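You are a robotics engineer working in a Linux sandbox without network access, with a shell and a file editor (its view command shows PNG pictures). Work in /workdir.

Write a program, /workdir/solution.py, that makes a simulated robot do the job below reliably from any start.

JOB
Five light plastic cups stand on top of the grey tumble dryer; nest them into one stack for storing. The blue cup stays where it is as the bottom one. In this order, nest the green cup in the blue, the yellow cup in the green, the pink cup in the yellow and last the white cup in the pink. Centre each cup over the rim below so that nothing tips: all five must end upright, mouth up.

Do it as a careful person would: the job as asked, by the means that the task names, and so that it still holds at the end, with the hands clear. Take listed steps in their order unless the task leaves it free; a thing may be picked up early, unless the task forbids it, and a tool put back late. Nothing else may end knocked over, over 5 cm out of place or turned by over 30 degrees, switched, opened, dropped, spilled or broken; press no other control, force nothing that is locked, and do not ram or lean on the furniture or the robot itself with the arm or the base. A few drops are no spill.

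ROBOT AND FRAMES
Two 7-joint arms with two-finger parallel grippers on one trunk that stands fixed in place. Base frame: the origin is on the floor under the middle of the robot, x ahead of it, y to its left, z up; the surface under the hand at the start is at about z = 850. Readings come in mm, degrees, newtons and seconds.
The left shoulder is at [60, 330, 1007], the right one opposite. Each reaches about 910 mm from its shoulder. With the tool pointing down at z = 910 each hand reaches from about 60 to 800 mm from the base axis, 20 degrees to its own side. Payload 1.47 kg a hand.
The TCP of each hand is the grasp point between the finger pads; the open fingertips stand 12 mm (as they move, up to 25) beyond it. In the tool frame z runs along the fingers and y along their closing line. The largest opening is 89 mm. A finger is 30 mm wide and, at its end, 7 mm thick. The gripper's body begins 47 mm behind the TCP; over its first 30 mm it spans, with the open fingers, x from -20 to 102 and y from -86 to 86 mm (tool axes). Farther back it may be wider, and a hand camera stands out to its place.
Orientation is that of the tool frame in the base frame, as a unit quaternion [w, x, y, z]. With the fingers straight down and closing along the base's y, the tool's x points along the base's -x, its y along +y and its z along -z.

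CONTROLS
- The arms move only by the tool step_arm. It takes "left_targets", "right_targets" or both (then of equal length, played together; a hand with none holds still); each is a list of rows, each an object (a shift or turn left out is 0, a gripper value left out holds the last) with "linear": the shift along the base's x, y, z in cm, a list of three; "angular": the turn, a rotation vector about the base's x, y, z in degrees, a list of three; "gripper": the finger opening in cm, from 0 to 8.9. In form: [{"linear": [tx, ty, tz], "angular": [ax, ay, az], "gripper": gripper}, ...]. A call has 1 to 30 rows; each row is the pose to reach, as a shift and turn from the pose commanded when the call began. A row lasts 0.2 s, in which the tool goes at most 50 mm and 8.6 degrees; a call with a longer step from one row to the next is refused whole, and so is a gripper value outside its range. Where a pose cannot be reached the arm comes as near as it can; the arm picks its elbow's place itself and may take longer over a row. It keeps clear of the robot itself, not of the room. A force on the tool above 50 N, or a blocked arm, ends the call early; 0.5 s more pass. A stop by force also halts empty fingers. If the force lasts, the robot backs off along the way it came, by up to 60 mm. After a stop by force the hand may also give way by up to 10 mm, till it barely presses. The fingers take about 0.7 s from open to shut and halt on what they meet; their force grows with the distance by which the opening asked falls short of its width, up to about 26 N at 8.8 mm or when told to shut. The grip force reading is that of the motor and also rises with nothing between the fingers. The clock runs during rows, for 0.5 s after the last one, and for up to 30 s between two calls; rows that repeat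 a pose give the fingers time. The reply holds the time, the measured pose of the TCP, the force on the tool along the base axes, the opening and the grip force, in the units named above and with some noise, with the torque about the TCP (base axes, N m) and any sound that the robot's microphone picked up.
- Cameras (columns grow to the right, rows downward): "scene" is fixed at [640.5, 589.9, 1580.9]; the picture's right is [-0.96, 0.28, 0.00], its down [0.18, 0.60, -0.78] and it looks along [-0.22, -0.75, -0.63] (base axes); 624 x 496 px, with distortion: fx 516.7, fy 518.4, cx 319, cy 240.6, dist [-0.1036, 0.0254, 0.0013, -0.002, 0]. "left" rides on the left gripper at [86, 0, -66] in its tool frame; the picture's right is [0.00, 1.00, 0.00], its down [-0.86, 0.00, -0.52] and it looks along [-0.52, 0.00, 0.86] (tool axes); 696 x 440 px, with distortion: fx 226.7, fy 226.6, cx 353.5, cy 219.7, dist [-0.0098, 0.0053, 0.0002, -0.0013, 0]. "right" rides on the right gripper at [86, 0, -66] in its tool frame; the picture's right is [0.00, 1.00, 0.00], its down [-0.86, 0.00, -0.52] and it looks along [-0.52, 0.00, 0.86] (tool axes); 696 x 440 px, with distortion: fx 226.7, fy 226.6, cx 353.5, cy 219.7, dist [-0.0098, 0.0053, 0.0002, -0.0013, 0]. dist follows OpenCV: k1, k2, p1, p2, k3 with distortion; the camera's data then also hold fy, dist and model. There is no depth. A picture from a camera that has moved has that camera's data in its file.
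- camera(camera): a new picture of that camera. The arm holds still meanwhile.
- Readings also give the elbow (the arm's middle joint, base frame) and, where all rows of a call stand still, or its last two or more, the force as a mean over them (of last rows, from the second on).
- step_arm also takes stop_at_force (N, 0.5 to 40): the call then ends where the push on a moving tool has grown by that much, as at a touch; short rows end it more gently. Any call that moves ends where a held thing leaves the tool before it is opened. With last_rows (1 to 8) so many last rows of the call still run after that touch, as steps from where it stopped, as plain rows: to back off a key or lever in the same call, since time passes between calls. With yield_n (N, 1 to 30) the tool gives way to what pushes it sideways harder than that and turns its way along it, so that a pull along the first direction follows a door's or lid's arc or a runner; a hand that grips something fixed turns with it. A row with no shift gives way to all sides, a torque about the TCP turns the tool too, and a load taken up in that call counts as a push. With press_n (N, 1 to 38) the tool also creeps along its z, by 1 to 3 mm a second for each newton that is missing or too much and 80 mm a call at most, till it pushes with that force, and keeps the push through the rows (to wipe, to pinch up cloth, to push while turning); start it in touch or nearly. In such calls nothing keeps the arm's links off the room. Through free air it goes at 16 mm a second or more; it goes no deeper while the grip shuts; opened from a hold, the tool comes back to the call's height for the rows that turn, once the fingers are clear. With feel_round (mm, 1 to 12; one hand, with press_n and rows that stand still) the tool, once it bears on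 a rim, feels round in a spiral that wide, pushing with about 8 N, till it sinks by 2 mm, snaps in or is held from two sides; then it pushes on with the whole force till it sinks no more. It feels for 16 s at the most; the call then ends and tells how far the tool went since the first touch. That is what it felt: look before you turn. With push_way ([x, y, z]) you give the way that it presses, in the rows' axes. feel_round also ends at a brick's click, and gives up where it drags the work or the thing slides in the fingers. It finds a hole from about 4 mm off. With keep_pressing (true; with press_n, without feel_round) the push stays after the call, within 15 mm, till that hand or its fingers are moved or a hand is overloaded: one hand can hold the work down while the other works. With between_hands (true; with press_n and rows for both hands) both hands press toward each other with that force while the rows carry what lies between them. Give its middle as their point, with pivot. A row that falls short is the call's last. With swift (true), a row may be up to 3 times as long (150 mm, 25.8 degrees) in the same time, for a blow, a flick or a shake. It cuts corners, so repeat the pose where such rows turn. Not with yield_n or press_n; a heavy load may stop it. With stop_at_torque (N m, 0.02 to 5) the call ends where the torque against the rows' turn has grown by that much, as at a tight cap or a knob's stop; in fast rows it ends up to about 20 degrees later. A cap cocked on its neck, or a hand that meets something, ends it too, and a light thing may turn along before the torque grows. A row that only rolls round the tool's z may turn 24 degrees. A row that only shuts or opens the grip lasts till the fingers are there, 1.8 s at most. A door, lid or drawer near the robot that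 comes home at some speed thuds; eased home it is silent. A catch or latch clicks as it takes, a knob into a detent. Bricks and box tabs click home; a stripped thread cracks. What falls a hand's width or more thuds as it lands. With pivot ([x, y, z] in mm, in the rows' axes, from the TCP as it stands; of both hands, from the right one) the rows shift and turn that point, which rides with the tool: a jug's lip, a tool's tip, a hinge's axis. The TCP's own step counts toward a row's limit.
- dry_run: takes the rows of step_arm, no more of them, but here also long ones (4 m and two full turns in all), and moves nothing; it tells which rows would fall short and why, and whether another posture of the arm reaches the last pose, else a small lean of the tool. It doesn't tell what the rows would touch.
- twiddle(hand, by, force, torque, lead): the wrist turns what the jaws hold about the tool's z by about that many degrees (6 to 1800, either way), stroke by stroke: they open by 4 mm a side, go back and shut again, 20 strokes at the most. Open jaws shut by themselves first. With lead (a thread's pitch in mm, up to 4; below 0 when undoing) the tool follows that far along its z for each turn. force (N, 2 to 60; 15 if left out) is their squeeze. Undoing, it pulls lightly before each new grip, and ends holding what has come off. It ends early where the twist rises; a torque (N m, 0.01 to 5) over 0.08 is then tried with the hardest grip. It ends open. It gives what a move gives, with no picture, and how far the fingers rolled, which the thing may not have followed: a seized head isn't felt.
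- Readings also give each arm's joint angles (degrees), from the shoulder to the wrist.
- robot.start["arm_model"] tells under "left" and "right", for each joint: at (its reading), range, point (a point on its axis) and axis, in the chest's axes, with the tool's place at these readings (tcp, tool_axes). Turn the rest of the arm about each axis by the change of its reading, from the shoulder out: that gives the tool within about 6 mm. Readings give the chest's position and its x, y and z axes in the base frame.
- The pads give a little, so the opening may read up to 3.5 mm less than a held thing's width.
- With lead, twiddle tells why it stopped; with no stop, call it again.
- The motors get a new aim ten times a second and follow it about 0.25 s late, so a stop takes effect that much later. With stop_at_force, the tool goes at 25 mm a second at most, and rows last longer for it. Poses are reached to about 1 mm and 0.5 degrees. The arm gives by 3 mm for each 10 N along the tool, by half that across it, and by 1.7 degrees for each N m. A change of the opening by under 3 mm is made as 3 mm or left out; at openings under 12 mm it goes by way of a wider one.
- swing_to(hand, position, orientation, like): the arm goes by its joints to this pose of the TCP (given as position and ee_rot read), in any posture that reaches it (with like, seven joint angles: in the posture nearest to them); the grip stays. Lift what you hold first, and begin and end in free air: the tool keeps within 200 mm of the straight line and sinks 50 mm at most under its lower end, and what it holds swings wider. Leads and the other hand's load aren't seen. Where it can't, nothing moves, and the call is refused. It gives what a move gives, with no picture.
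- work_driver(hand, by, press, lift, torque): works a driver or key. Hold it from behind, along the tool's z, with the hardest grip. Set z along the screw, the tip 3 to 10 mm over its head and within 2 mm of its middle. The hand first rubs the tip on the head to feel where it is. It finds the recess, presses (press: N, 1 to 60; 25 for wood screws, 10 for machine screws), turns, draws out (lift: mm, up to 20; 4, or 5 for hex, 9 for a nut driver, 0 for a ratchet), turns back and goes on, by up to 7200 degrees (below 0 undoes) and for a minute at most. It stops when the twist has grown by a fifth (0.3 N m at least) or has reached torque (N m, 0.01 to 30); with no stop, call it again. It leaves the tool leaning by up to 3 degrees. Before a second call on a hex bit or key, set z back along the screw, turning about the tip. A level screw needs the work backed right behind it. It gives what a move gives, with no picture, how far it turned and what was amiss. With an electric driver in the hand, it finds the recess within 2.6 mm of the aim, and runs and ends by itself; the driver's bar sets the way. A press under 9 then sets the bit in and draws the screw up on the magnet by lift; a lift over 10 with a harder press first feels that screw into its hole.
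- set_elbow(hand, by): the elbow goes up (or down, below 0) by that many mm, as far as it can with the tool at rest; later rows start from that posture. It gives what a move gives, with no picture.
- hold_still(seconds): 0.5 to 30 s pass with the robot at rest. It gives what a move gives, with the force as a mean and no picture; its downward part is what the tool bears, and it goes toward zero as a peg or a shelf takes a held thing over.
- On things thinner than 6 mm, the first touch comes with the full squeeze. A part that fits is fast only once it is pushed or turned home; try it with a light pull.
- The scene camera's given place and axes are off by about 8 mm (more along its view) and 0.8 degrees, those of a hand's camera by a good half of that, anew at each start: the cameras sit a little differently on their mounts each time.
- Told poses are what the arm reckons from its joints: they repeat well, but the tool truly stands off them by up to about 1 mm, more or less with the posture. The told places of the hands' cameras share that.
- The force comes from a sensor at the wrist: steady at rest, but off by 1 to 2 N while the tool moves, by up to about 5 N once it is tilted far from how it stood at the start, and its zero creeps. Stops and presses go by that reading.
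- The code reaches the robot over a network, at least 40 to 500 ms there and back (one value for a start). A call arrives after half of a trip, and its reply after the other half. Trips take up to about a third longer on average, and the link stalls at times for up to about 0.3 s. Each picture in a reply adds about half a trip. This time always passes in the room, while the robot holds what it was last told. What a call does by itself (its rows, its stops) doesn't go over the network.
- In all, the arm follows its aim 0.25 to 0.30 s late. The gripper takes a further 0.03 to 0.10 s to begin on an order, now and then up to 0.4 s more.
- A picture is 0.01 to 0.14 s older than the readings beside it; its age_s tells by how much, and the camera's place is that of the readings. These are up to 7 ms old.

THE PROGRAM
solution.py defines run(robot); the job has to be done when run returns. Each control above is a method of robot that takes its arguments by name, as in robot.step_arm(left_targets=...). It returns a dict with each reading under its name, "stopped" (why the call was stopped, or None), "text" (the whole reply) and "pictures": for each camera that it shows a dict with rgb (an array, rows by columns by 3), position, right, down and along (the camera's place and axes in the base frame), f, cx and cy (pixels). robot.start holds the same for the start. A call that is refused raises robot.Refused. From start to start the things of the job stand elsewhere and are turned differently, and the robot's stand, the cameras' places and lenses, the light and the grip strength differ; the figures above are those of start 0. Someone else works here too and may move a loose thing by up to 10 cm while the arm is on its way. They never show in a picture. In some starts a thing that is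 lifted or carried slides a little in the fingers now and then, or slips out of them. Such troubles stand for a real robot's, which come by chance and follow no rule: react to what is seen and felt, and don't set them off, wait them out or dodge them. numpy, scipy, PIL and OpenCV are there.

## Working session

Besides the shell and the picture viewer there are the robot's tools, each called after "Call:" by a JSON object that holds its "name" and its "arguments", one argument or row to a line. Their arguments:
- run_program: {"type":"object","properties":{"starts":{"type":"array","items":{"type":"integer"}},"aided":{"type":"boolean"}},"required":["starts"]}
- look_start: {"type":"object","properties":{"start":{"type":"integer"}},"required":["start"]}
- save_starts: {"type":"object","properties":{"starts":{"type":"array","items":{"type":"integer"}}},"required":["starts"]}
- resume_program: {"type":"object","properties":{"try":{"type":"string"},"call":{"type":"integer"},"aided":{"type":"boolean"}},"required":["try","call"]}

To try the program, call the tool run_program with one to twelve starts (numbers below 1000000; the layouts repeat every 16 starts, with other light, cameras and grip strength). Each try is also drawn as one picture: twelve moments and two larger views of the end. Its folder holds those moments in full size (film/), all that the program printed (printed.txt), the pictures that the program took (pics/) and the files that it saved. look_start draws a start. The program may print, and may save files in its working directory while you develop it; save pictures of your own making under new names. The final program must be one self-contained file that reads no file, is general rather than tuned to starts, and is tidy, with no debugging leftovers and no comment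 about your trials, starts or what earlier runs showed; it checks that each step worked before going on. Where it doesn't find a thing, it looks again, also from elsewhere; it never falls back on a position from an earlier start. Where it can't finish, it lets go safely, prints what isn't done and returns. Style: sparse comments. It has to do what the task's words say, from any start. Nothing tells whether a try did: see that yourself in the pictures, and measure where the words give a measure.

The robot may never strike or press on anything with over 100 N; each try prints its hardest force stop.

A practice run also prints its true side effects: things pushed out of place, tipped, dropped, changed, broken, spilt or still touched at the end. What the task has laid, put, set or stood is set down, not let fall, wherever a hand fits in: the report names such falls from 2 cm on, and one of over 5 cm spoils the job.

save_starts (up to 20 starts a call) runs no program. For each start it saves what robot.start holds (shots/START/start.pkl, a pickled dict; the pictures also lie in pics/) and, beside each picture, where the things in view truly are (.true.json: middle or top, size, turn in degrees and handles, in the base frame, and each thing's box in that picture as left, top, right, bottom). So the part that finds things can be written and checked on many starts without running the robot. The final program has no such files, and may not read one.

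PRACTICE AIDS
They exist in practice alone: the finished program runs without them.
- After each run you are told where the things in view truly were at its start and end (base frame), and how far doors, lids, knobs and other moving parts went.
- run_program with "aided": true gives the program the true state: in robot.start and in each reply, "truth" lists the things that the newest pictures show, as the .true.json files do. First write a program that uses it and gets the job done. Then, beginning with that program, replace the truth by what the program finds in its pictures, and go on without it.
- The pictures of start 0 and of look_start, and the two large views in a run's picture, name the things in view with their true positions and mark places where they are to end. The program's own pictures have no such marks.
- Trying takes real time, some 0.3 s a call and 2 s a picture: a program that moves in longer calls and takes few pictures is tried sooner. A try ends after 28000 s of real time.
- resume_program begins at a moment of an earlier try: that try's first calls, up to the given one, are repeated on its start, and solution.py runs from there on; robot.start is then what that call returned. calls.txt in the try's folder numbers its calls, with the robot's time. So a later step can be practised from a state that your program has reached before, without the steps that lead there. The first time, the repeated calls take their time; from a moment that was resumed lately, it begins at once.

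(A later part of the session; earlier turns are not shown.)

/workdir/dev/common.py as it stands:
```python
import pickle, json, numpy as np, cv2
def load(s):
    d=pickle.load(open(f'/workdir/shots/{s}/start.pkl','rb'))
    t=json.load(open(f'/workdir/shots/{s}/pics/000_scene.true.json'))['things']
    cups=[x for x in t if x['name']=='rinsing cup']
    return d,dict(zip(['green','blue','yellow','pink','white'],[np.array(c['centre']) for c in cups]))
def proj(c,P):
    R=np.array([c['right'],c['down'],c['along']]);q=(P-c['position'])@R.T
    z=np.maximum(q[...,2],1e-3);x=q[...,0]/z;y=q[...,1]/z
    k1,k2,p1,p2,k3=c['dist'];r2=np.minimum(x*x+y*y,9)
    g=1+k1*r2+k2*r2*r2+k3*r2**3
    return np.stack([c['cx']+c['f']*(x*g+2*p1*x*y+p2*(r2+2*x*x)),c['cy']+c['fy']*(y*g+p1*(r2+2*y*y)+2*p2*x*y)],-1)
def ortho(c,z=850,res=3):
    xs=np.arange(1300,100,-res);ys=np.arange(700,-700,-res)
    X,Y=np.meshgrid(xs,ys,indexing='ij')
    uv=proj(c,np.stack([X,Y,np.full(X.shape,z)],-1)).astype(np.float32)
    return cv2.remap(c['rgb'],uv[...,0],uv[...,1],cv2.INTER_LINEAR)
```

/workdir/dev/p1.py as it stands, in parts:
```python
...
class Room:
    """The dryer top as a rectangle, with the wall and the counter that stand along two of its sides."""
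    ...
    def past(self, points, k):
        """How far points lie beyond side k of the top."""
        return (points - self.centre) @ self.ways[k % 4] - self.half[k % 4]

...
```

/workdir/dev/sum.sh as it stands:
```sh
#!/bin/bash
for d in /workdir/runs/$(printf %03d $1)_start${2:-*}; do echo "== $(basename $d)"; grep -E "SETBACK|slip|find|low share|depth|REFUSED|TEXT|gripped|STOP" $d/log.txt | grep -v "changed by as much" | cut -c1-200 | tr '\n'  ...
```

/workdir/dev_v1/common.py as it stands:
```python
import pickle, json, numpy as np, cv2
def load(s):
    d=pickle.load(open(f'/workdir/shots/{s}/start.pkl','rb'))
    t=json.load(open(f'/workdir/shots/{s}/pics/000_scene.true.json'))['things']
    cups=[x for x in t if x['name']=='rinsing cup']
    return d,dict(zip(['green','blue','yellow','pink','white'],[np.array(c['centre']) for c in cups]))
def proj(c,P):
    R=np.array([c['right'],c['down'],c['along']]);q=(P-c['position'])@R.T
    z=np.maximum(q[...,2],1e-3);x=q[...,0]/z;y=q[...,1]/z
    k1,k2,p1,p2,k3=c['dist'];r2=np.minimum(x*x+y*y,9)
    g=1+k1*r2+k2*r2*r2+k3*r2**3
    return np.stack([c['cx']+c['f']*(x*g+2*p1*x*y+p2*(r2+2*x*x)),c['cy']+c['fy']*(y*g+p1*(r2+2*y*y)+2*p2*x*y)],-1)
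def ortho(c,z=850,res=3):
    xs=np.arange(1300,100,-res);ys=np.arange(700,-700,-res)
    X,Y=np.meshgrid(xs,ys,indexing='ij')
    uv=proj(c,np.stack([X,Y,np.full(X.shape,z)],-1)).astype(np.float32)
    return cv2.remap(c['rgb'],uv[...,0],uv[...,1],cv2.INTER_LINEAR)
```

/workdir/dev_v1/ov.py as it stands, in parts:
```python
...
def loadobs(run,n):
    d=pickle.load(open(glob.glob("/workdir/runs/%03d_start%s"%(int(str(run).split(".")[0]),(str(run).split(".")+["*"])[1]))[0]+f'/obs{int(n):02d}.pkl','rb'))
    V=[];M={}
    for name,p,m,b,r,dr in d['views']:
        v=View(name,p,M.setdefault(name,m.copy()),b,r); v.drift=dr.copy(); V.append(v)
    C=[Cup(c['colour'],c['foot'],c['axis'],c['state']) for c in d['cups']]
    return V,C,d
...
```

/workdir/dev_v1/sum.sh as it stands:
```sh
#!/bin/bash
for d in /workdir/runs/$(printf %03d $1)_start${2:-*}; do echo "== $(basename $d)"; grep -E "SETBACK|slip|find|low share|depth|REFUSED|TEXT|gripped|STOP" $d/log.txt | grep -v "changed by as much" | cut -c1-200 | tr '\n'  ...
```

Call:
{"name": "run_program", "arguments": {
  "starts": [5,6,21,22,37,38],
  "aided": true
}}

```text
start 5: the program ran to its end; ended at 224 s after 162 calls; force stops 0; side effects: none; picture: runs/012_start5/film.png
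truly, at the start (base frame, mm): rinsing cup middle [798.0, 74.0, 894.0], turned -133.0 degrees; rinsing cup middle [550.0, -71.0, 894.0], turned -12.0 degrees; rinsing cup middle [410.0, 31.0, 894.0], turned -82.0 degrees; rinsing cup middle [832.0, -342.0, 894.0], turned 37.0 degrees; rinsing cup middle [472.0, -267.0, 894.0], turned -153.0 degrees
truly, at the end (base frame, mm): rinsing cup middle [550.0, -72.0, 945.0], turned 174.0 degrees; rinsing cup middle [550.0, -72.0, 894.0], turned -11.0 degrees; rinsing cup middle [550.0, -72.0, 996.0], turned -79.0 degrees; rinsing cup middle [550.0, -72.0, 1047.0], turned 121.0 degrees; rinsing cup middle [550.0, -72.0, 1100.0], turned -145.0 degrees
truly, parts that move: tumble dryer program dial turns from 0 (shut) to 315 (open) degrees: -0 at the start, -0 to -0 on the way, -0 at the end; tumble dryer power button slides from 0 (shut) to 2 (open) mm: -0 at the start, -0 to -0 on the way, -0 at the end; tumble dryer start button slides from 0 (shut) to 2 (open) mm: -0 at the start, -0 to -0 on the way, -0 at the end; tumble dryer water tank slides from 0 (shut) to 200 (open) mm: 0 at the start, 0 to 0 on the way, 0 at the end; spray bottle trigger turns from 0 (shut) to 20 (open) degrees: -0 at the start, -0 to -0 on the way, -0 at the end; refill pump slides from 0 (shut) to 30 (open) mm: -0 at the start, -0 to -0 on the way, -0 at the end
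The five cups are nested.

start 6: the program ran to its end; ended at 261 s after 161 calls; force stops 0; side effects: none; picture: runs/012_start6/film.png
truly, at the start (base frame, mm): rinsing cup middle [556.0, 144.0, 894.0], turned 45.0 degrees; rinsing cup middle [736.0, 100.0, 894.0], turned 85.0 degrees; rinsing cup middle [576.0, -226.0, 894.0], turned 172.0 degrees; rinsing cup middle [843.0, 210.0, 894.0], turned -124.0 degrees; rinsing cup middle [834.0, -118.0, 894.0], turned 14.0 degrees; spray bottle trigger middle [650.0, 436.0, 1075.0], turned to -0.0 degrees (shut 0.0, open 20.0)
truly, at the end (base frame, mm): rinsing cup middle [735.0, 102.0, 946.0], turned 54.0 degrees; rinsing cup middle [735.0, 102.0, 894.0], turned 83.0 degrees; rinsing cup middle [735.0, 102.0, 998.0], turned -134.0 degrees; rinsing cup middle [735.0, 103.0, 1051.0], turned -121.0 degrees; rinsing cup middle [736.0, 103.0, 1103.0], turned 32.0 degrees; spray bottle trigger middle [650.0, 436.0, 1075.0], turned to -0.0 degrees (shut 0.0, open 20.0); spray bottle middle [650.0, 400.0, 985.0], turned -90.0 degrees
truly, parts that move: spray bottle trigger turns from 0 (shut) to 20 (open) degrees: -0 at the start, -0 to -0 on the way, -0 at the end; tumble dryer water tank slides from 0 (shut) to 200 (open) mm: 0 at the start, 0 to 0 on the way, 0 at the end; tumble dryer program dial turns from 0 (shut) to 315 (open) degrees: -0 at the start, -0 to -0 on the way, -0 at the end; tumble dryer power button slides from 0 (shut) to 2 (open) mm: -0 at the start, -0 to -0 on the way, -0 at the end; tumble dryer start button slides from 0 (shut) to 2 (open) mm: -0 at the start, -0 to -0 on the way, -0 at the end; refill pump slides from 0 (shut) to 30 (open) mm: -0 at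 the start, -0 to -0 on the way, -0 at the end
The five cups are nested.

start 21: the program ran to its end; ended at 240 s after 164 calls; force stops 0; side effects: none; picture: runs/012_start21/film.png
truly, at the start (base frame, mm): rinsing cup middle [798.0, 74.0, 894.0], turned -133.0 degrees; rinsing cup middle [550.0, -71.0, 894.0], turned -12.0 degrees; rinsing cup middle [410.0, 31.0, 894.0], turned -82.0 degrees; rinsing cup middle [832.0, -342.0, 894.0], turned 37.0 degrees; rinsing cup middle [472.0, -267.0, 894.0], turned -153.0 degrees; store breaker middle [470.0, -372.0, 1540.0], slid to 20.0 (shut 0.0, open 20.0); bath breaker middle [540.0, -372.0, 1540.0], slid to 20.0 (shut 0.0, open 20.0); sockets breaker middle [610.0, -372.0, 1540.0], slid to 20.0 (shut 0.0, open 20.0)
truly, at the end (base frame, mm): rinsing cup middle [551.0, -71.0, 945.0], turned -171.0 degrees; rinsing cup middle [551.0, -71.0, 894.0], turned -12.0 degrees; rinsing cup middle [552.0, -71.0, 996.0], turned -76.0 degrees; rinsing cup middle [552.0, -71.0, 1049.0], turned 119.0 degrees; rinsing cup middle [552.0, -71.0, 1101.0], turned -133.0 degrees; store breaker middle [470.0, -372.0, 1540.0], slid to 20.0 (shut 0.0, open 20.0); bath breaker middle [540.0, -372.0, 1540.0], slid to 20.0 (shut 0.0, open 20.0); sockets breaker middle [610.0, -372.0, 1540.0], slid to 20.0 (shut 0.0, open 20.0); laundry breaker middle [680.0, -372.0, 1540.0], slid to 20.0 (shut 0.0, open 20.0); main breaker middle [750.0, -372.0, 1540.0], slid to 20.0 (shut 0.0, open 20.0)
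truly, parts that move: store breaker slides from 0 (shut) to 20 (open) mm: 20 at the start, 20 to 20 on the way, 20 at the end; bath breaker slides from 0 (shut) to 20 (open) mm: 20 at the start, 20 to 20 on the way, 20 at the end; sockets breaker slides from 0 (shut) to 20 (open) mm: 20 at the start, 20 to 20 on the way, 20 at the end; laundry breaker slides from 0 (shut) to 20 (open) mm: 20 at the start, 20 to 20 on the way, 20 at the end; tumble dryer program dial turns from 0 (shut) to 315 (open) degrees: -0 at the start, -0 to -0 on the way, -0 at the end; tumble dryer water tank slides from 0 (shut) to 200 (open) mm: 0 at the start, 0 to 0 on the way, 0 at the end; main breaker slides from 0 (shut) to 20 (open) mm: 20 at the start, 20 to 20 on the way, 20 at the end; spray bottle trigger turns from 0 (shut) to 20 (open) degrees: -0 at the start, -0 to -0 on the way, -0 at the end
The five cups are nested.

start 22: the program ran to its end; ended at 228 s after 156 calls; force stops 0; side effects: none; picture: runs/012_start22/film.png
truly, at the start (base frame, mm): rinsing cup middle [556.0, 144.0, 894.0], turned 45.0 degrees; rinsing cup middle [736.0, 100.0, 894.0], turned 85.0 degrees; rinsing cup middle [576.0, -226.0, 894.0], turned 172.0 degrees; rinsing cup middle [843.0, 210.0, 894.0], turned -124.0 degrees; rinsing cup middle [834.0, -118.0, 894.0], turned 14.0 degrees; spray bottle trigger middle [650.0, 437.0, 1075.0], turned to -0.0 degrees (shut 0.0, open 20.0); spray bottle middle [650.0, 400.0, 985.0], turned -90.0 degrees
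truly, at the end (base frame, mm): rinsing cup middle [737.0, 100.0, 945.0], turned 63.0 degrees; rinsing cup middle [737.0, 100.0, 894.0], turned 84.0 degrees; rinsing cup middle [737.0, 100.0, 997.0], turned -124.0 degrees; rinsing cup middle [737.0, 100.0, 1048.0], turned -129.0 degrees; rinsing cup middle [737.0, 100.0, 1100.0], turned 32.0 degrees; spray bottle trigger middle [650.0, 437.0, 1075.0], turned to -0.0 degrees (shut 0.0, open 20.0); spray bottle middle [650.0, 400.0, 985.0], turned -90.0 degrees
truly, parts that move: spray bottle trigger turns from 0 (shut) to 20 (open) degrees: -0 at the start, -0 to -0 on the way, -0 at the end; tumble dryer water tank slides from 0 (shut) to 200 (open) mm: 0 at the start, 0 to 0 on the way, 0 at the end; tumble dryer program dial turns from 0 (shut) to 315 (open) degrees: -0 at the start, -0 to -0 on the way, -0 at the end; refill pump slides from 0 (shut) to 30 (open) mm: -0 at the start, -0 to -0 on the way, -0 at the end
The five cups are nested.

start 37: the program ran to its end; ended at 266 s after 163 calls; force stops 0; side effects: none; picture: runs/012_start37/film.png
truly, at the start (base frame, mm): rinsing cup middle [798.0, 74.0, 894.0], turned -133.0 degrees; rinsing cup middle [550.0, -71.0, 894.0], turned -12.0 degrees; rinsing cup middle [410.0, 31.0, 894.0], turned -82.0 degrees; rinsing cup middle [832.0, -342.0, 894.0], turned 37.0 degrees; rinsing cup middle [472.0, -267.0, 894.0], turned -153.0 degrees; store breaker middle [470.0, -372.0, 1540.0], slid to 20.0 (shut 0.0, open 20.0)
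truly, at the end (base frame, mm): rinsing cup middle [550.0, -71.0, 945.0], turned 173.0 degrees; rinsing cup middle [550.0, -71.0, 894.0], turned -12.0 degrees; rinsing cup middle [550.0, -71.0, 996.0], turned -81.0 degrees; rinsing cup middle [550.0, -72.0, 1048.0], turned 117.0 degrees; rinsing cup middle [550.0, -72.0, 1102.0], turned -129.0 degrees; store breaker middle [470.0, -372.0, 1540.0], slid to 20.0 (shut 0.0, open 20.0); bath breaker middle [540.0, -372.0, 1540.0], slid to 20.0 (shut 0.0, open 20.0); sockets breaker middle [610.0, -372.0, 1540.0], slid to 20.0 (shut 0.0, open 20.0); laundry breaker middle [680.0, -372.0, 1540.0], slid to 20.0 (shut 0.0, open 20.0); main breaker middle [750.0, -372.0, 1540.0], slid to 20.0 (shut 0.0, open 20.0)
truly, parts that move: store breaker slides from 0 (shut) to 20 (open) mm: 20 at the start, 20 to 20 on the way, 20 at the end; bath breaker slides from 0 (shut) to 20 (open) mm: 20 at the start, 20 to 20 on the way, 20 at the end; sockets breaker slides from 0 (shut) to 20 (open) mm: 20 at the start, 20 to 20 on the way, 20 at the end; laundry breaker slides from 0 (shut) to 20 (open) mm: 20 at the start, 20 to 20 on the way, 20 at the end; tumble dryer program dial turns from 0 (shut) to 315 (open) degrees: -0 at the start, -0 to -0 on the way, -0 at the end; tumble dryer power button slides from 0 (shut) to 2 (open) mm: -0 at the start, -0 to -0 on the way, -0 at the end; tumble dryer start button slides from 0 (shut) to 2 (open) mm: -0 at the start, -0 to -0 on the way, -0 at the end; tumble dryer water tank slides from 0 (shut) to 200 (open) mm: 0 at the start, 0 to 0 on the way, 0 at the end
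The five cups are nested.

start 38: the program ran to its end; ended at 232 s after 157 calls; force stops 0; side effects: none; picture: runs/012_start38/film.png
truly, at the start (base frame, mm): rinsing cup middle [556.0, 144.0, 894.0], turned 45.0 degrees; rinsing cup middle [736.0, 100.0, 894.0], turned 85.0 degrees; rinsing cup middle [576.0, -226.0, 894.0], turned 172.0 degrees; rinsing cup middle [843.0, 210.0, 894.0], turned -124.0 degrees; rinsing cup middle [834.0, -118.0, 894.0], turned 14.0 degrees; spray bottle trigger middle [650.0, 436.0, 1075.0], turned to -0.0 degrees (shut 0.0, open 20.0)
truly, at the end (base frame, mm): rinsing cup middle [737.0, 99.0, 946.0], turned 59.0 degrees; rinsing cup middle [737.0, 99.0, 894.0], turned 85.0 degrees; rinsing cup middle [737.0, 100.0, 998.0], turned -128.0 degrees; rinsing cup middle [738.0, 100.0, 1049.0], turned -130.0 degrees; rinsing cup middle [738.0, 100.0, 1102.0], turned 33.0 degrees; spray bottle trigger middle [650.0, 436.0, 1075.0], turned to -0.0 degrees (shut 0.0, open 20.0); spray bottle middle [650.0, 400.0, 985.0], turned -90.0 degrees
truly, parts that move: spray bottle trigger turns from 0 (shut) to 20 (open) degrees: -0 at the start, -0 to -0 on the way, -0 at the end; tumble dryer water tank slides from 0 (shut) to 200 (open) mm: 0 at the start, 0 to 0 on the way, 0 at the end; tumble dryer program dial turns from 0 (shut) to 315 (open) degrees: -0 at the start, -0 to -0 on the way, -0 at the end; refill pump slides from 0 (shut) to 30 (open) mm: -0 at the start, -0 to -0 on the way, -0 at the end; main breaker slides from 0 (shut) to 20 (open) mm: 20 at the start, 20 to 20 on the way, 20 at the end; laundry breaker slides from 0 (shut) to 20 (open) mm: 20 at the start, 20 to 20 on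 the way, 20 at the end
The five cups are nested.
```

```bash
cd /workdir && dev/sum.sh 12 | sed 's/\[[0-9]* [0-9]*s\] //g' | cut -c1-600; python3 - <<'E'
import sys; sys.path.insert(0,'dev')
from ov import *
V,C,d=loadobs('12.21',1); r=d['room']; print(r)
ims=[np.asarray(v.picture['rgb'])[...,::-1] for v in V if v.name=='scene'][:2]
cv2.imwrite('/tmp/v.png',np.hstack(ims))
for run in ['12.21','12.22','10.9','10.11','10.13']:
    V,C,d=loadobs(run,2); r=d['room']; room=Room.__new__(Room); room.__dict__=r
    b=V[-1].balls; rr=V[-1].radii; top=b[:,2]+rr
    print(run,'highest',top.max().round(),'wall gap of high balls',(-room.past(b,room.wall)-rr)[top>1380].min().round())
E
```

```text
== 012_start21
find white 0.91 (array([ 473. , -274.2, 850. ]), 'standing', array([-0., 0., 1.])); gripped 71.8 69.2; depth 37.0 False; gripped 73.0 69.2; depth 36.1 True; gripped 72.6 69.2; depth 36.2 True; gripped 73.3 69.2; depth 36.7 True; 
== 012_start22
find white 0.83 (array([ 834.4, -120.8, 850. ]), 'standing', array([-0., 0., 1.])); gripped 72.2 69.2; depth 36.5 True; gripped 72.5 69.2; slip? [-0.4 -1. -0.2] [ 0.3 -2.2 -0. ] False; depth 36.3 True; gripped 73.3 69.2; depth 38.6 False; gripped 73.3 69.2; depth 37.3 False; 
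== 012_start37
find white 0.8 (array([ 473.6, -276.9, 850. ]), 'standing', array([-0., 0., 1.])); gripped 73.3 69.2; depth 37.1 False; gripped 72.5 69.2; depth 36.7 True; gripped 71.6 69.2; slip? [0.1 0.8 6.9] [-3.5 0.9 -0.1] True; depth 37.3 True; gripped 73.3 69.2; depth 35.5 True; 
== 012_start38
find white 0.74 (array([ 836.6, -115.5, 850. ]), 'standing', array([-0., 0., 1.])); gripped 72.0 69.2; depth 36.8 False; gripped 72.8 69.2; depth 37.4 False; gripped 73.2 69.2; depth 38.0 False; gripped 72.4 69.2; depth 35.6 True; 
== 012_start5
find white 0.91 (array([ 477.6, -267.6, 850. ]), 'standing', array([0., 0., 1.])); gripped 72.7 69.2; depth 36.1 True; gripped 72.0 69.2; slip? [-0.4 0.6 4.4] [-1.6 1.4 -0. ] True; depth 36.6 False; gripped 71.6 69.2; depth 37.0 False; gripped 73.3 69.2; depth 36.5 True; 
== 012_start6
find white 0.75 (array([ 835.3, -114.8, 850. ]), 'standing', array([-0., 0., 1.])); gripped 72.8 69.2; depth 36.7 False; gripped 73.2 69.2; depth 36.0 True; gripped 73.2 69.2; slip? [-0.6 -0.9 -0.7] [-1.8 -1.5 -0.1] True; slip? [-2.2 0. 4. ] [-1.2 -0.6 -0. ] True; depth 37.1 True; gripped 72.5 69.2; slip? [ 1.4 0.8 -3. ] [ 0.9 1.5 -0. ] True; slip? [-1.3 -0.4 -0.3] [-2. -0.9 -0. ] True; depth 36.2 True; 
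{'angle': np.float64(-0.036564872743055296), 'centre': array([ 604. , -173.7,  850. ]), 'half': array([305.5, 312.1, 293.6, 274.6]), 'wall': 3, 'counter': 0}
12.21 highest 1470.0 wall gap of high balls 17.0
12.22 highest 1469.0 wall gap of high balls 679.0
10.9 highest 1466.0 wall gap of high balls 0.0
10.11 highest 1466.0 wall gap of high balls 22.0
10.13 highest 1467.0 wall gap of high balls 680.0
```

View /tmp/v.png

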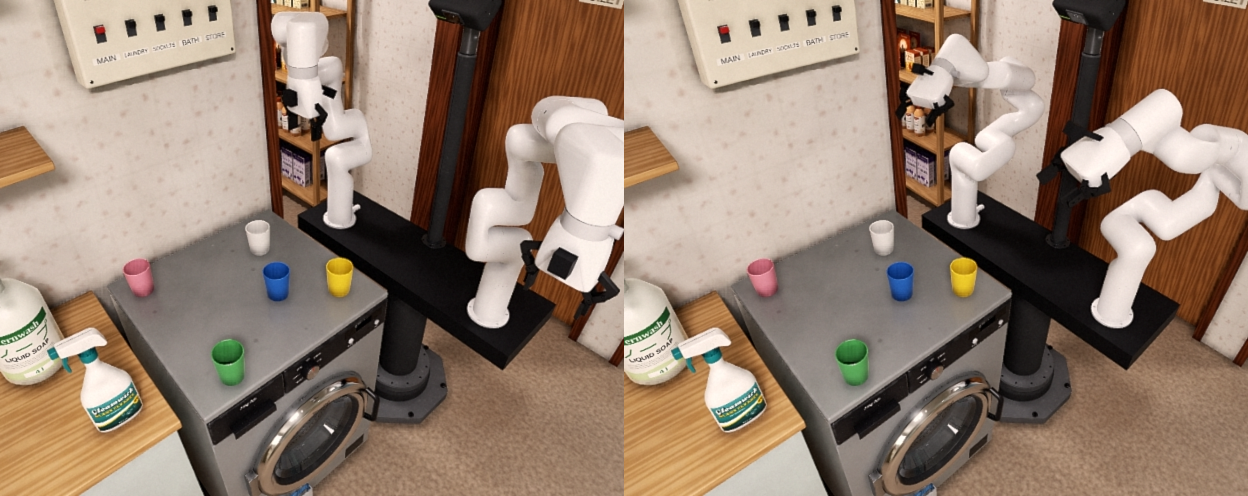

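```bash
cd /workdir && wc -l dev/p*.py solution.py && cat dev/p1.py
```

```text
   469 dev/p1.py
   210 dev/p2.py
   599 dev/p3.py
    34 dev/probe_head.py
  1344 solution.py
  2656 total
"""Nest five plastic cups on the dryer top: green, yellow, pink and white into the blue one."""
from contextlib import suppress

import cv2
import numpy as np
from scipy.spatial.distance import cdist
from scipy.spatial.transform import Rotation

ORDER = ("blue", "green", "yellow", "pink", "white")
HUE = {"blue": -74.0, "green": 142.0, "yellow": 88.0, "pink": 12.0}
HANDS = ("left", "right")
UP = np.array([0.0, 0.0, 1.0])

# Lengths are in mm.
TOP_Z, TOP_SIDE = 850.0, 580.0
CUP_HEIGHT, RIM_RADIUS, LIP_RADIUS, TAPER, FILLET = 88.0, 36.35, 34.0, 0.072, 5.0
NEST_STEP, GRIP_HEIGHT, LIFT = 52.5, 74.0, 60.0
PART_WEIGHT, PART_ERROR = np.array([1, 1, 0.5, 1]), np.array([1, 0.5, 0.5, 1])
# How far a cup in each state is expected to stray between two looks: sideways, in height, in degrees.
FREEDOM = {"standing": (1, 0.05, 0.02), "lying": (5, 0.3, 10), "nested": (1, 0.2, 0.1),
           "held": (2, 2, 0.7), "unsure": (8, 8, 6)}
BLOOM = 0.2  # pixels by which a cup looks larger than it is


def unit(v):
    return v / np.maximum(np.linalg.norm(v, axis=-1, keepdims=True), 1e-9)


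def dot(a, b):
    return np.einsum("...i,...i->...", a, b)


def turn(rotvec):
    rotvec = np.asarray(rotvec, float)
    return Rotation.from_rotvec(rotvec.reshape(-1, 3)).as_matrix().reshape(rotvec.shape + (3,))


def turn_between(first, second):
    step = second @ np.swapaxes(first, -1, -2)
    return Rotation.from_matrix(step.reshape(-1, 3, 3)).as_rotvec().reshape(step.shape[:-1])


def heading(degrees):
    a = np.radians(degrees)
    return np.stack([np.cos(a), np.sin(a), np.zeros_like(a)], -1)


def bearing(v):
    return np.degrees(np.arctan2(v[..., 1], v[..., 0]))


def wall_radius(height):
    return RIM_RADIUS - TAPER * (CUP_HEIGHT - height)


# ---------------------------------------------------------------- seeing

class Cup:
    def __init__(self, colour, foot, axis=UP, state="standing"):
        self.colour = colour
        self.foot = np.array(foot, float)
        self.axis = np.array(axis, float)
        self.state = state

    def copy(self):
        return Cup(self.colour, self.foot, self.axis, self.state)

    def at(self, height):
        return self.foot + height * self.axis

    @property
    def rim(self):
        return self.at(CUP_HEIGHT)

    @property
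    def waist(self):
        return self.at(GRIP_HEIGHT)

    @property
    def lean(self):
        return np.degrees(np.arccos(np.clip(self.axis[2], -1, 1)))

    def distance(self, points):
        offset = points - self.foot
        h = offset @ self.axis
        out = np.sqrt(np.maximum(dot(offset, offset) - h * h, 0)) - RIM_RADIUS
        end = np.maximum(h - CUP_HEIGHT, -h)
        return np.sqrt(np.maximum(out, 0) ** 2 + np.maximum(end, 0) ** 2) + np.minimum(np.maximum(out, end), 0)

    def hides(self, points, eye):
        start, ray = points - self.foot, eye - points
        h, rise = start @ self.axis, ray @ self.axis
        rise = np.where(np.abs(rise) < 1e-6, 1e-6, rise)
        ends = np.sort([-h / rise, (CUP_HEIGHT + 1 - h) / rise], axis=0)
        side, drift = start - h[..., None] * self.axis, ray - rise[..., None] * self.axis
        t = np.clip(-dot(side, drift) / (dot(drift, drift) + 1e-9), np.maximum(ends[0], 0), np.minimum(ends[1], 1))
        gap = np.linalg.norm(side + t[..., None] * drift, axis=-1) - wall_radius(h + t * rise)
        return (ends[1] > 0) & (ends[0] < 1) & (gap < 2.5)


class View:
    """One picture. `mount` is the camera's lasting pose error, `drift` that of this picture alone."""

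    def __init__(self, name, picture, mount, balls, radii):
        self.name, self.picture, self.mount = name, picture, mount
        self.balls, self.radii = balls, radii
        self.drift = np.zeros(6)
        self.axes = Rotation.from_matrix([picture["right"], picture["down"], picture["along"]]).as_matrix()
        self.lab = cv2.cvtColor(np.asarray(picture["rgb"], np.float32) / 255, cv2.COLOR_RGB2Lab)
        self.lab = cv2.GaussianBlur(self.lab, (0, 0), 0.6)

    @property
    def eye(self):
        return self.picture["position"] + (self.mount + self.drift)[:3] @ self.axes

    def project(self, points):
        p = self.picture
        q = (points - self.eye) @ (turn((self.mount + self.drift)[3:] @ self.axes) @ self.axes.T)
        depth = np.maximum(q[..., 2], 1.0)
        x, y = np.clip(q[..., 0] / depth, -2, 2), np.clip(q[..., 1] / depth, -2, 2)
        k1, k2, p1, p2, k3 = p.get("dist", np.zeros(5))
        r2 = x * x + y * y
        gain = 1 + r2 * (k1 + r2 * (k2 + r2 * k3))
        u = p["cx"] + p["f"] * (x * gain + 2 * p1 * x * y + p2 * (r2 + 2 * x * x))
        v = p["cy"] + p.get("fy", p["f"]) * (y * gain + p1 * (r2 + 2 * y * y) + 2 * p2 * x * y)
        rows, columns = self.lab.shape[:2]
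        return u, v, (q[..., 2] > 20) & (u > 2) & (u < columns - 3) & (v > 2) & (v < rows - 3)

    def colours(self, points):
        u, v, inside = self.project(points)
        flat = np.zeros((-(-u.size // 1024) * 1024, 2), np.float32)
        flat[:u.size, 0], flat[:u.size, 1] = u.ravel(), v.ravel()
        lab = cv2.remap(self.lab, flat.reshape(-1, 1024, 2), None, cv2.INTER_LINEAR)
        return lab.reshape(-1, 3)[:u.size].reshape(u.shape + (3,)), inside

    def pixel_size(self, points):
        offset = points - self.eye
        return np.maximum(offset @ self.axes[2], 20) / self.picture["f"]

    def sees(self, points, cups=()):
        eye = self.eye
        reach = np.linalg.norm(points - eye, axis=-1, keepdims=True)
        balls = self.balls - eye
        along = unit(points - eye) @ balls.T
        covered = (dot(balls, balls) - along ** 2 < self.radii ** 2) & (along > 0) & (along < reach)
        seen = self.project(points)[2] & ~covered.any(-1)
        for cup in cups:
            seen &= ~cup.hides(points, eye)
        return seen


def likeness(lab, colour):
    """Rises from any background into a cup of that colour."""
    if colour == "white":
        return lab[..., 0] - 1.5 * np.hypot(lab[..., 1], lab[..., 2])
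    c, s = heading(HUE[colour])[:2]
    return lab[..., 1] * c + lab[..., 2] * s - 0.7 * np.abs(lab[..., 2] * c - lab[..., 1] * s)


def has_colour(lab, colour):
    chroma = np.hypot(lab[..., 1], lab[..., 2])
    if colour == "white":
        return (chroma < 13) & (lab[..., 0] > 18)
    c, s = heading(HUE[colour])[:2]
    return (chroma > (24 if colour == "yellow" else 11)) & (lab[..., 1] * c + lab[..., 2] * s > 0.93 * chroma)


def outline(foot, axis, eye, n):
    """Points of the silhouettes of cups: points, outward normals, which ones count, and their part
    (0 rim, 1 side, 2 foot, 3 the near lip against the inside)."""
    foot, axis = foot[..., None, :], axis[..., None, :]
    eye_height = dot(eye - foot, axis)
    toward = eye - foot - eye_height[..., None] * axis + 1e-6
    far = np.linalg.norm(toward, axis=-1)
    first = unit(toward)
    second = np.cross(axis, first)
    graze = (RIM_RADIUS + (eye_height - CUP_HEIGHT) * TAPER) / far
    ring = (np.arange(4 * n) + 0.5) * np.pi / (2 * n)
    heights = np.linspace(FILLET + 3, CUP_HEIGHT - 4, n)

    def radial(angle):
        return np.cos(angle)[..., None] * first + np.sin(angle)[..., None] * second

    def facing(point, tangent, outward):
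        normal = unit(np.cross(tangent, point - eye))
        return normal * np.sign(dot(normal, outward))[..., None]

    out = radial(ring)
    rim = foot + CUP_HEIGHT * axis + RIM_RADIUS * out
    rim_normal = facing(rim, np.cross(axis, out), out + axis)
    rim_on = (np.cos(ring) > graze) != (eye_height > CUP_HEIGHT)
    lip = foot + CUP_HEIGHT * axis + LIP_RADIUS * out
    lip_normal = facing(lip, np.cross(axis, out), axis - out)
    lip_on = (np.cos(ring) > 0.3 + 0.5 * graze) & (graze < 1.05) & (eye_height > CUP_HEIGHT + 0.25 * far)

    out = radial(np.arccos(np.clip(graze, -1, 1)) * np.repeat([1, -1], n))
    heights = np.tile(heights, 2)[:, None]
    side = foot + heights * axis + wall_radius(heights) * out
    side_normal = unit(out - TAPER * axis)
    side_on = np.broadcast_to(np.abs(graze) < 0.95, side.shape[:-1])

    out = radial(ring[::2] + np.pi / (4 * n))
    core = foot + FILLET * axis + (wall_radius(FILLET) - FILLET) * out
    foot_normal = facing(core, np.cross(axis, out), out - axis)
    foot_on = (dot(foot_normal, axis) < -2 * TAPER) & (dot(foot_normal, out) > 0)

    return (np.concatenate([rim, side, core + FILLET * foot_normal, lip], -2),
            np.concatenate([rim_normal, side_normal, foot_normal, lip_normal], -2),
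            np.concatenate([rim_on, side_on, foot_on, lip_on], -1),
            np.repeat([0, 1, 2, 3], [4 * n, 2 * n, 2 * n, 4 * n]))


def edges(view, cup, cups, window):
    """For the visible outline points: point, normal, pixel size, offset of the edge (px), its weight."""
    points, normals, on, part = outline(cup.foot, cup.axis, view.eye, 16)
    on = on & view.sees(points, [other for other in cups if other.colour != cup.colour])
    points, normals, part = points[on], normals[on], part[on]
    if len(points) < 8:
        return None
    size = np.maximum(view.pixel_size(points), 0.9)
    steps = np.arange(-window - 1.5, window + 1.51, 0.5)
    lab, inside = view.colours(points[:, None] + (size[:, None] * steps)[..., None] * normals[:, None])
    level = likeness(lab, cup.colour)
    fall = level[:, :-4] - level[:, 4:]
    if cup.colour == "white":
        contrast = np.linalg.norm((lab[:, :-4] - lab[:, 4:]) * [0.6, 1.5, 1.5], axis=-1)
        fall = np.where(part[:, None] == 3, fall, np.maximum(fall, contrast))
    fall = fall * (has_colour(lab[:, :-4], cup.colour) & inside[:, :-4] & inside[:, 4:])
    steps = steps[2:-2]
    rank = np.sqrt(np.maximum(fall, 0)) * np.exp(-0.35 * (steps / window) ** 2)
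    peak = (fall[:, 1:-1] >= fall[:, :-2]) & (fall[:, 1:-1] >= fall[:, 2:])
    best = 1 + np.argmax(rank[:, 1:-1] * peak, axis=1)
    before, top, after = (fall[np.arange(len(best)), best + k] for k in (-1, 0, 1))
    offset = steps[best] - BLOOM + 0.5 * np.clip(0.5 * (after - before) / np.maximum(2 * top - before - after, 1e-3), -0.5, 0.5)
    weight = np.clip((top - 2.5) / 6, 0, 1) * peak.any(axis=1)
    return points, normals, size, offset, weight, part


def support(view, cup, cups):
    """How many outline points are in sight, and how many of them lie on an edge."""
    found = edges(view, cup, cups, 3)
    if found is None:
        return 0, 0.0
    _, _, size, offset, weight, _ = found
    return len(offset), float(np.sum(weight * (np.abs(offset) < 1.0 + 0.5 / size)))


def agreement(views, cup, cups):
    """Share of the visible outline that the pictures bear out; None if too little is in sight."""
    counts = np.array([support(view, cup, cups) for view in views])
    if counts[:, 0].sum() < 25:
        return None
    return counts[:, 1].sum() / counts[:, 0].sum()


def fit(views, cups, others=(), windows=(5, 3, 2, 2), calibrate=False):
    """Moves the cups, and if asked the camera mounts, until the outlines lie on the pictures' edges."""
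    mounts = {view.name: view.mount for view in views} if calibrate else {}
    slot = {name: 6 * (len(cups) + len(views) + i) for i, name in enumerate(mounts)}
    total = 6 * (len(cups) + len(views) + len(mounts))
    before = [cup.copy() for cup in cups]
    for window in windows:
        found = [(i, j, edges(view, cup, list(cups) + list(others), window))
                 for i, cup in enumerate(cups) for j, view in enumerate(views)]
        blocks, misses, weights = [np.zeros((0, total))], [[]], [[]]
        for i, j, edge in found:
            if edge is None:
                continue
            points, normals, size, offset, weight, part = edge
            view, block = views[j], np.zeros((len(points), total))
            block[:, 6 * i:6 * i + 6] = np.hstack([normals, np.cross(points - cups[i].waist, normals)])
            camera = -np.hstack([normals @ view.axes.T, np.cross(points - view.eye, normals) @ view.axes.T])
            block[:, 6 * (len(cups) + j):][:, :6] = camera
            if calibrate:
                block[:, slot[view.name]:][:, :6] = camera
            blocks.append(block / size[:, None])
            misses.append(offset)
            weights.append(weight * PART_WEIGHT[part] / (1 + (PART_ERROR[part] / size) ** 2))
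        rows, misses, weights = np.vstack(blocks), np.concatenate(misses), np.concatenate(weights)

        spread, pull = np.ones(total), np.zeros(total)
        for i, (cup, old) in enumerate(zip(cups, before)):
            across, up, tilt = FREEDOM[cup.state]
            across = 50 if calibrate else max(across, 0.8 * np.linalg.norm(old.waist - cup.waist))
            spread[6 * i:6 * i + 6] = np.r_[across, across, up, np.radians([tilt] * 3)]
            pull[6 * i:6 * i + 6] = np.r_[old.waist - cup.waist, np.cross(cup.axis, old.axis)]
        for j, view in enumerate(views):
            k = 6 * (len(cups) + j)
            loose = 0.4 if calibrate else 1.0
            spread[k:k + 6], pull[k:k + 6] = loose * np.repeat([0.7, 0.0015], 3), -view.drift
        for name, k in slot.items():
            spread[k:k + 6] = np.repeat([8, 0.014] if name == "scene" else [4, 0.007], 3)
            pull[k:k + 6] = -mounts[name]

        step, scale = np.zeros(total), 0.25 * window + 0.1
        for attempt in range(5):
            trust = weights / (1 + ((misses - rows @ step) / (scale if attempt else 3 * scale)) ** 2) / (1.5 * scale) ** 2
            information = rows.T @ (rows * trust[:, None]) + np.diag(spread ** -2)
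            step = np.linalg.solve(information, rows.T @ (trust * misses) + pull / spread ** 2)

        for i, cup in enumerate(cups):
            waist = cup.waist + step[6 * i:6 * i + 3]
            cup.axis = turn(step[6 * i + 3:6 * i + 6]) @ cup.axis
            if cup.state == "lying":
                cup.axis = unit(unit(cup.axis * [1, 1, 0]) + TAPER * UP)
            cup.foot = cup.foot + waist - cup.waist
        for j, view in enumerate(views):
            view.drift += step[6 * (len(cups) + j):][:6]
        for name, k in slot.items():
            mounts[name] += step[k:k + 6]


def rate(view, colour, feet, axes, cups, margin):
    """For many guessed poses: outline points in sight, and the evidence for an edge along them."""
    points, normals, on = (array[:, :32] for array in outline(feet, axes, view.eye, 4)[:3])
    gap = np.maximum(margin, 1.5 * view.pixel_size(points))[..., None] * normals
    inner, outer = view.colours(points - gap)[0], view.colours(points + gap)[0]
    fall = likeness(inner, colour) - likeness(outer, colour)
    if colour == "white":
        fall = np.maximum(fall, -0.3 * fall)
    on = on & view.sees(points, cups)
    return on.sum(-1), np.sum(on * has_colour(inner, colour) * np.clip(fall / 16, 0, 1), -1)


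def guesses(views, colour, places, cups=(), fallen=False, margin=4.0, count=3):
    """The likeliest poses of a cup at rest over the given places: standing, or else on its side or mouth."""
    for cup in cups:
        if cup.state != "held":
            places = places[cup.distance(places + 40 * UP) > 20]
    likely = np.zeros(len(places), bool)
    for view in views:
        for shift in np.vstack([np.zeros(3), 22 * heading(np.arange(0, 360, 90))]):
            lab, inside = view.colours(places + shift + (35 if fallen else 60) * UP)
            likely |= inside & has_colour(lab, colour)
    places = places[likely]
    if fallen:
        ways = np.vstack([unit(heading(np.arange(0, 360, 20)) + TAPER * UP), -UP])
        rests = np.where(ways[:, 2:] > 0, wall_radius(44), 44) * UP - 44 * ways
    else:
        ways, rests = UP[None], np.zeros((1, 3))
    feet, axes = (places[:, None] + rests).reshape(-1, 3), np.tile(ways, (len(places), 1))
    score = np.zeros(len(feet))
    for k in range(0, len(feet), 3000):
        part = slice(k, k + 3000)
        seen, evidence = np.sum([rate(view, colour, feet[part], axes[part], cups, margin) for view in views], axis=0)
        score[part] = evidence / (seen + 6)
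    found = []
    while len(found) < count and len(score) and score.max() > 0.1:
        k = np.argmax(score)
        found.append(Cup(colour, feet[k], axes[k], "lying" if abs(axes[k, 2]) < 0.5 else "standing"))
        score[np.linalg.norm(feet - feet[k], axis=1) < (35 if fallen else 20)] = 0
    return found


def best_of(views, candidates, others):
    """Fits each candidate and returns the one that the pictures bear out best, with that share of its outline."""
    best, best_share = None, 0.0
    drifts = [view.drift.copy() for view in views]
    for cup in candidates:
        fit(views, [cup], others, (8, 5, 3, 2))
        seen, borne = np.sum([support(view, cup, others) for view in views], axis=0)
        for view, drift in zip(views, drifts):
            view.drift = drift.copy()
        if borne / (seen + 12) > best_share:
            best, best_share = cup, borne / (seen + 12)
    return best, best_share


def grid(low, high, pitch):
    x, y = np.meshgrid(np.arange(low[0], high[0], pitch), np.arange(low[1], high[1], pitch), indexing="ij")
    return np.stack([x, y, np.full(x.shape, TOP_Z)], -1)


class Room:
    """The dryer top as a rectangle, with the wall and the counter that stand along two of its sides."""

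    def __init__(self, views, cups):
        pitch = 5.0
        centre = np.mean([cup.foot for cup in cups], axis=0)
        places = grid(centre - 700, centre + 700, pitch)
        near = np.min([np.linalg.norm(places - cup.foot, axis=-1) for cup in cups], axis=0) < 85
        votes, counts = np.zeros((2,) + places.shape[:2])
        looks = np.zeros(places.shape[:2] + (2,))
        for view in views:
            lab, seen = view.colours(places)[0], view.sees(places, cups)
            if np.sum(seen & near) < 100:
                continue
            light = lab[..., 0] / np.percentile(lab[seen & near][:, 0], 65)
            chroma = np.linalg.norm((lab - np.median(lab[seen & near], axis=0))[..., 1:], axis=-1)
            votes += seen * np.where((chroma < 6) & (light > 0.55) & (light < 1.25), 1, -1)
            looks += seen[..., None] * np.stack([light, chroma], -1)
            counts += seen
        grey = (votes / np.maximum(counts, 1)).astype(np.float32)
        looks /= np.maximum(counts, 1)[..., None]

        middle, best = (np.array(grey.shape) - 1) / 2, -np.inf
        boxes = [(2 * round((TOP_SIDE / 2 + extra) / pitch) + 1,) * 2 for extra in (-60, 0, 40)]
        for angle in np.arange(0, 90, 1.5):
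            turned = cv2.warpAffine(grey, cv2.getRotationMatrix2D(tuple(middle[::-1]), -angle, 1), grey.shape[::-1])
            core, top, around = (cv2.boxFilter(turned, -1, box, normalize=False, borderType=cv2.BORDER_CONSTANT)
                                 for box in boxes)
            score = 2 * top - 0.7 * core - around
            if score.max() > best:
                best, self.angle = score.max(), angle
                cell = np.array(np.unravel_index(np.argmax(score), score.shape)) - middle
                self.centre = places.mean((0, 1)) + pitch * cell @ self.ways[:2]
        self.half = np.full(4, TOP_SIDE / 2)
        self.sharpen(views, cups)

        def beyond(k):
            strip = self.side(k, np.linspace(40, 130, 8)[:, None]) - places[0, 0]
            i, j = np.round(strip[..., :2] / pitch).astype(int).clip(0, min(grey.shape) - 1).reshape(-1, 2).T
            known = counts[i, j] > 0
            return np.median(looks[i, j][known], axis=0) if known.any() else np.array([1.0, 15.0])

        # The wall is the palest neighbour and the wooden counter, beside it, the most coloured.
        light, chroma = np.array([beyond(k) for k in range(4)]).T
        open_side = np.array([100.0 * (self.past(np.zeros(3), k) > 0) for k in range(4)])
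        self.wall = int(np.argmax(20 * light - chroma - open_side))
        self.counter = max((self.wall + 1) % 4, (self.wall + 3) % 4, key=lambda k: chroma[k] - open_side[k])

    @property
    def ways(self):
        return heading(self.angle + 90.0 * np.arange(4))

    def side(self, k, outside):
        along = np.linspace(-0.45, 0.45, 40)[:, None] * TOP_SIDE * self.ways[(k + 1) % 4]
        return self.centre + along + (self.half[k] + np.asarray(outside))[..., None] * self.ways[k]

    def sharpen(self, views, cups):
        for window in (36, 18, 12):
            steps, rows, misses = np.arange(-window - 3, window + 3.1), [], []
            for k in range(4):
                for view in views:
                    points = self.side(k, steps[:, None])
                    lab = view.colours(points)[0]
                    change = np.linalg.norm((lab[6:] - lab[:-6]) * [1, 2, 2], axis=-1)
                    first = np.argmax(change > 0.5 * change.max(0), axis=0)
                    good = view.sees(points[[0, -1]], cups).all(0) & (change.max(0) > 8) & (first > 0)
                    lever = np.cross(points[0] - self.centre, self.ways[k])[:, 2:] / 300
                    rows.append(np.hstack([np.tile(np.eye(4)[k], (len(lever), 1)), lever])[good])
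                    misses.append(steps[first + 6][good])
            rows, misses, step = np.vstack(rows), np.concatenate(misses), np.zeros(5)
            for _ in range(6):
                trust = 1 / (1 + ((misses - rows @ step) / (window / 3)) ** 2)
                step = np.linalg.solve(rows.T @ (rows * trust[:, None]) + np.eye(5), rows.T @ (trust * misses))
            self.half += step[:4]
            self.angle += np.degrees(step[4] / 300)

    def past(self, points, k):
        """How far points lie beyond side k of the top."""
        return (points - self.centre) @ self.ways[k % 4] - self.half[k % 4]

    def inside(self, points):
        return -np.max([self.past(points, k) for k in range(4)], axis=0)

    def places(self, pitch):
        places = grid(self.centre - 450, self.centre + 450, pitch).reshape(-1, 3)
        return places[self.inside(places) > 0]

    def distance(self, points):
        """To the wall with its door frame, and to the space where things stand on the counter."""
        def corner(a, b):
            return np.sqrt(np.maximum(a, 0) ** 2 + np.maximum(b, 0) ** 2) + np.minimum(np.maximum(a, b), 0)

        wall = corner(-self.past(points, self.wall), self.past(points, self.counter + 2) - 100)
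        things = corner(65 - self.past(points, self.counter), self.past(points, self.wall + 2) + 40)
        return np.minimum(wall, things)
```

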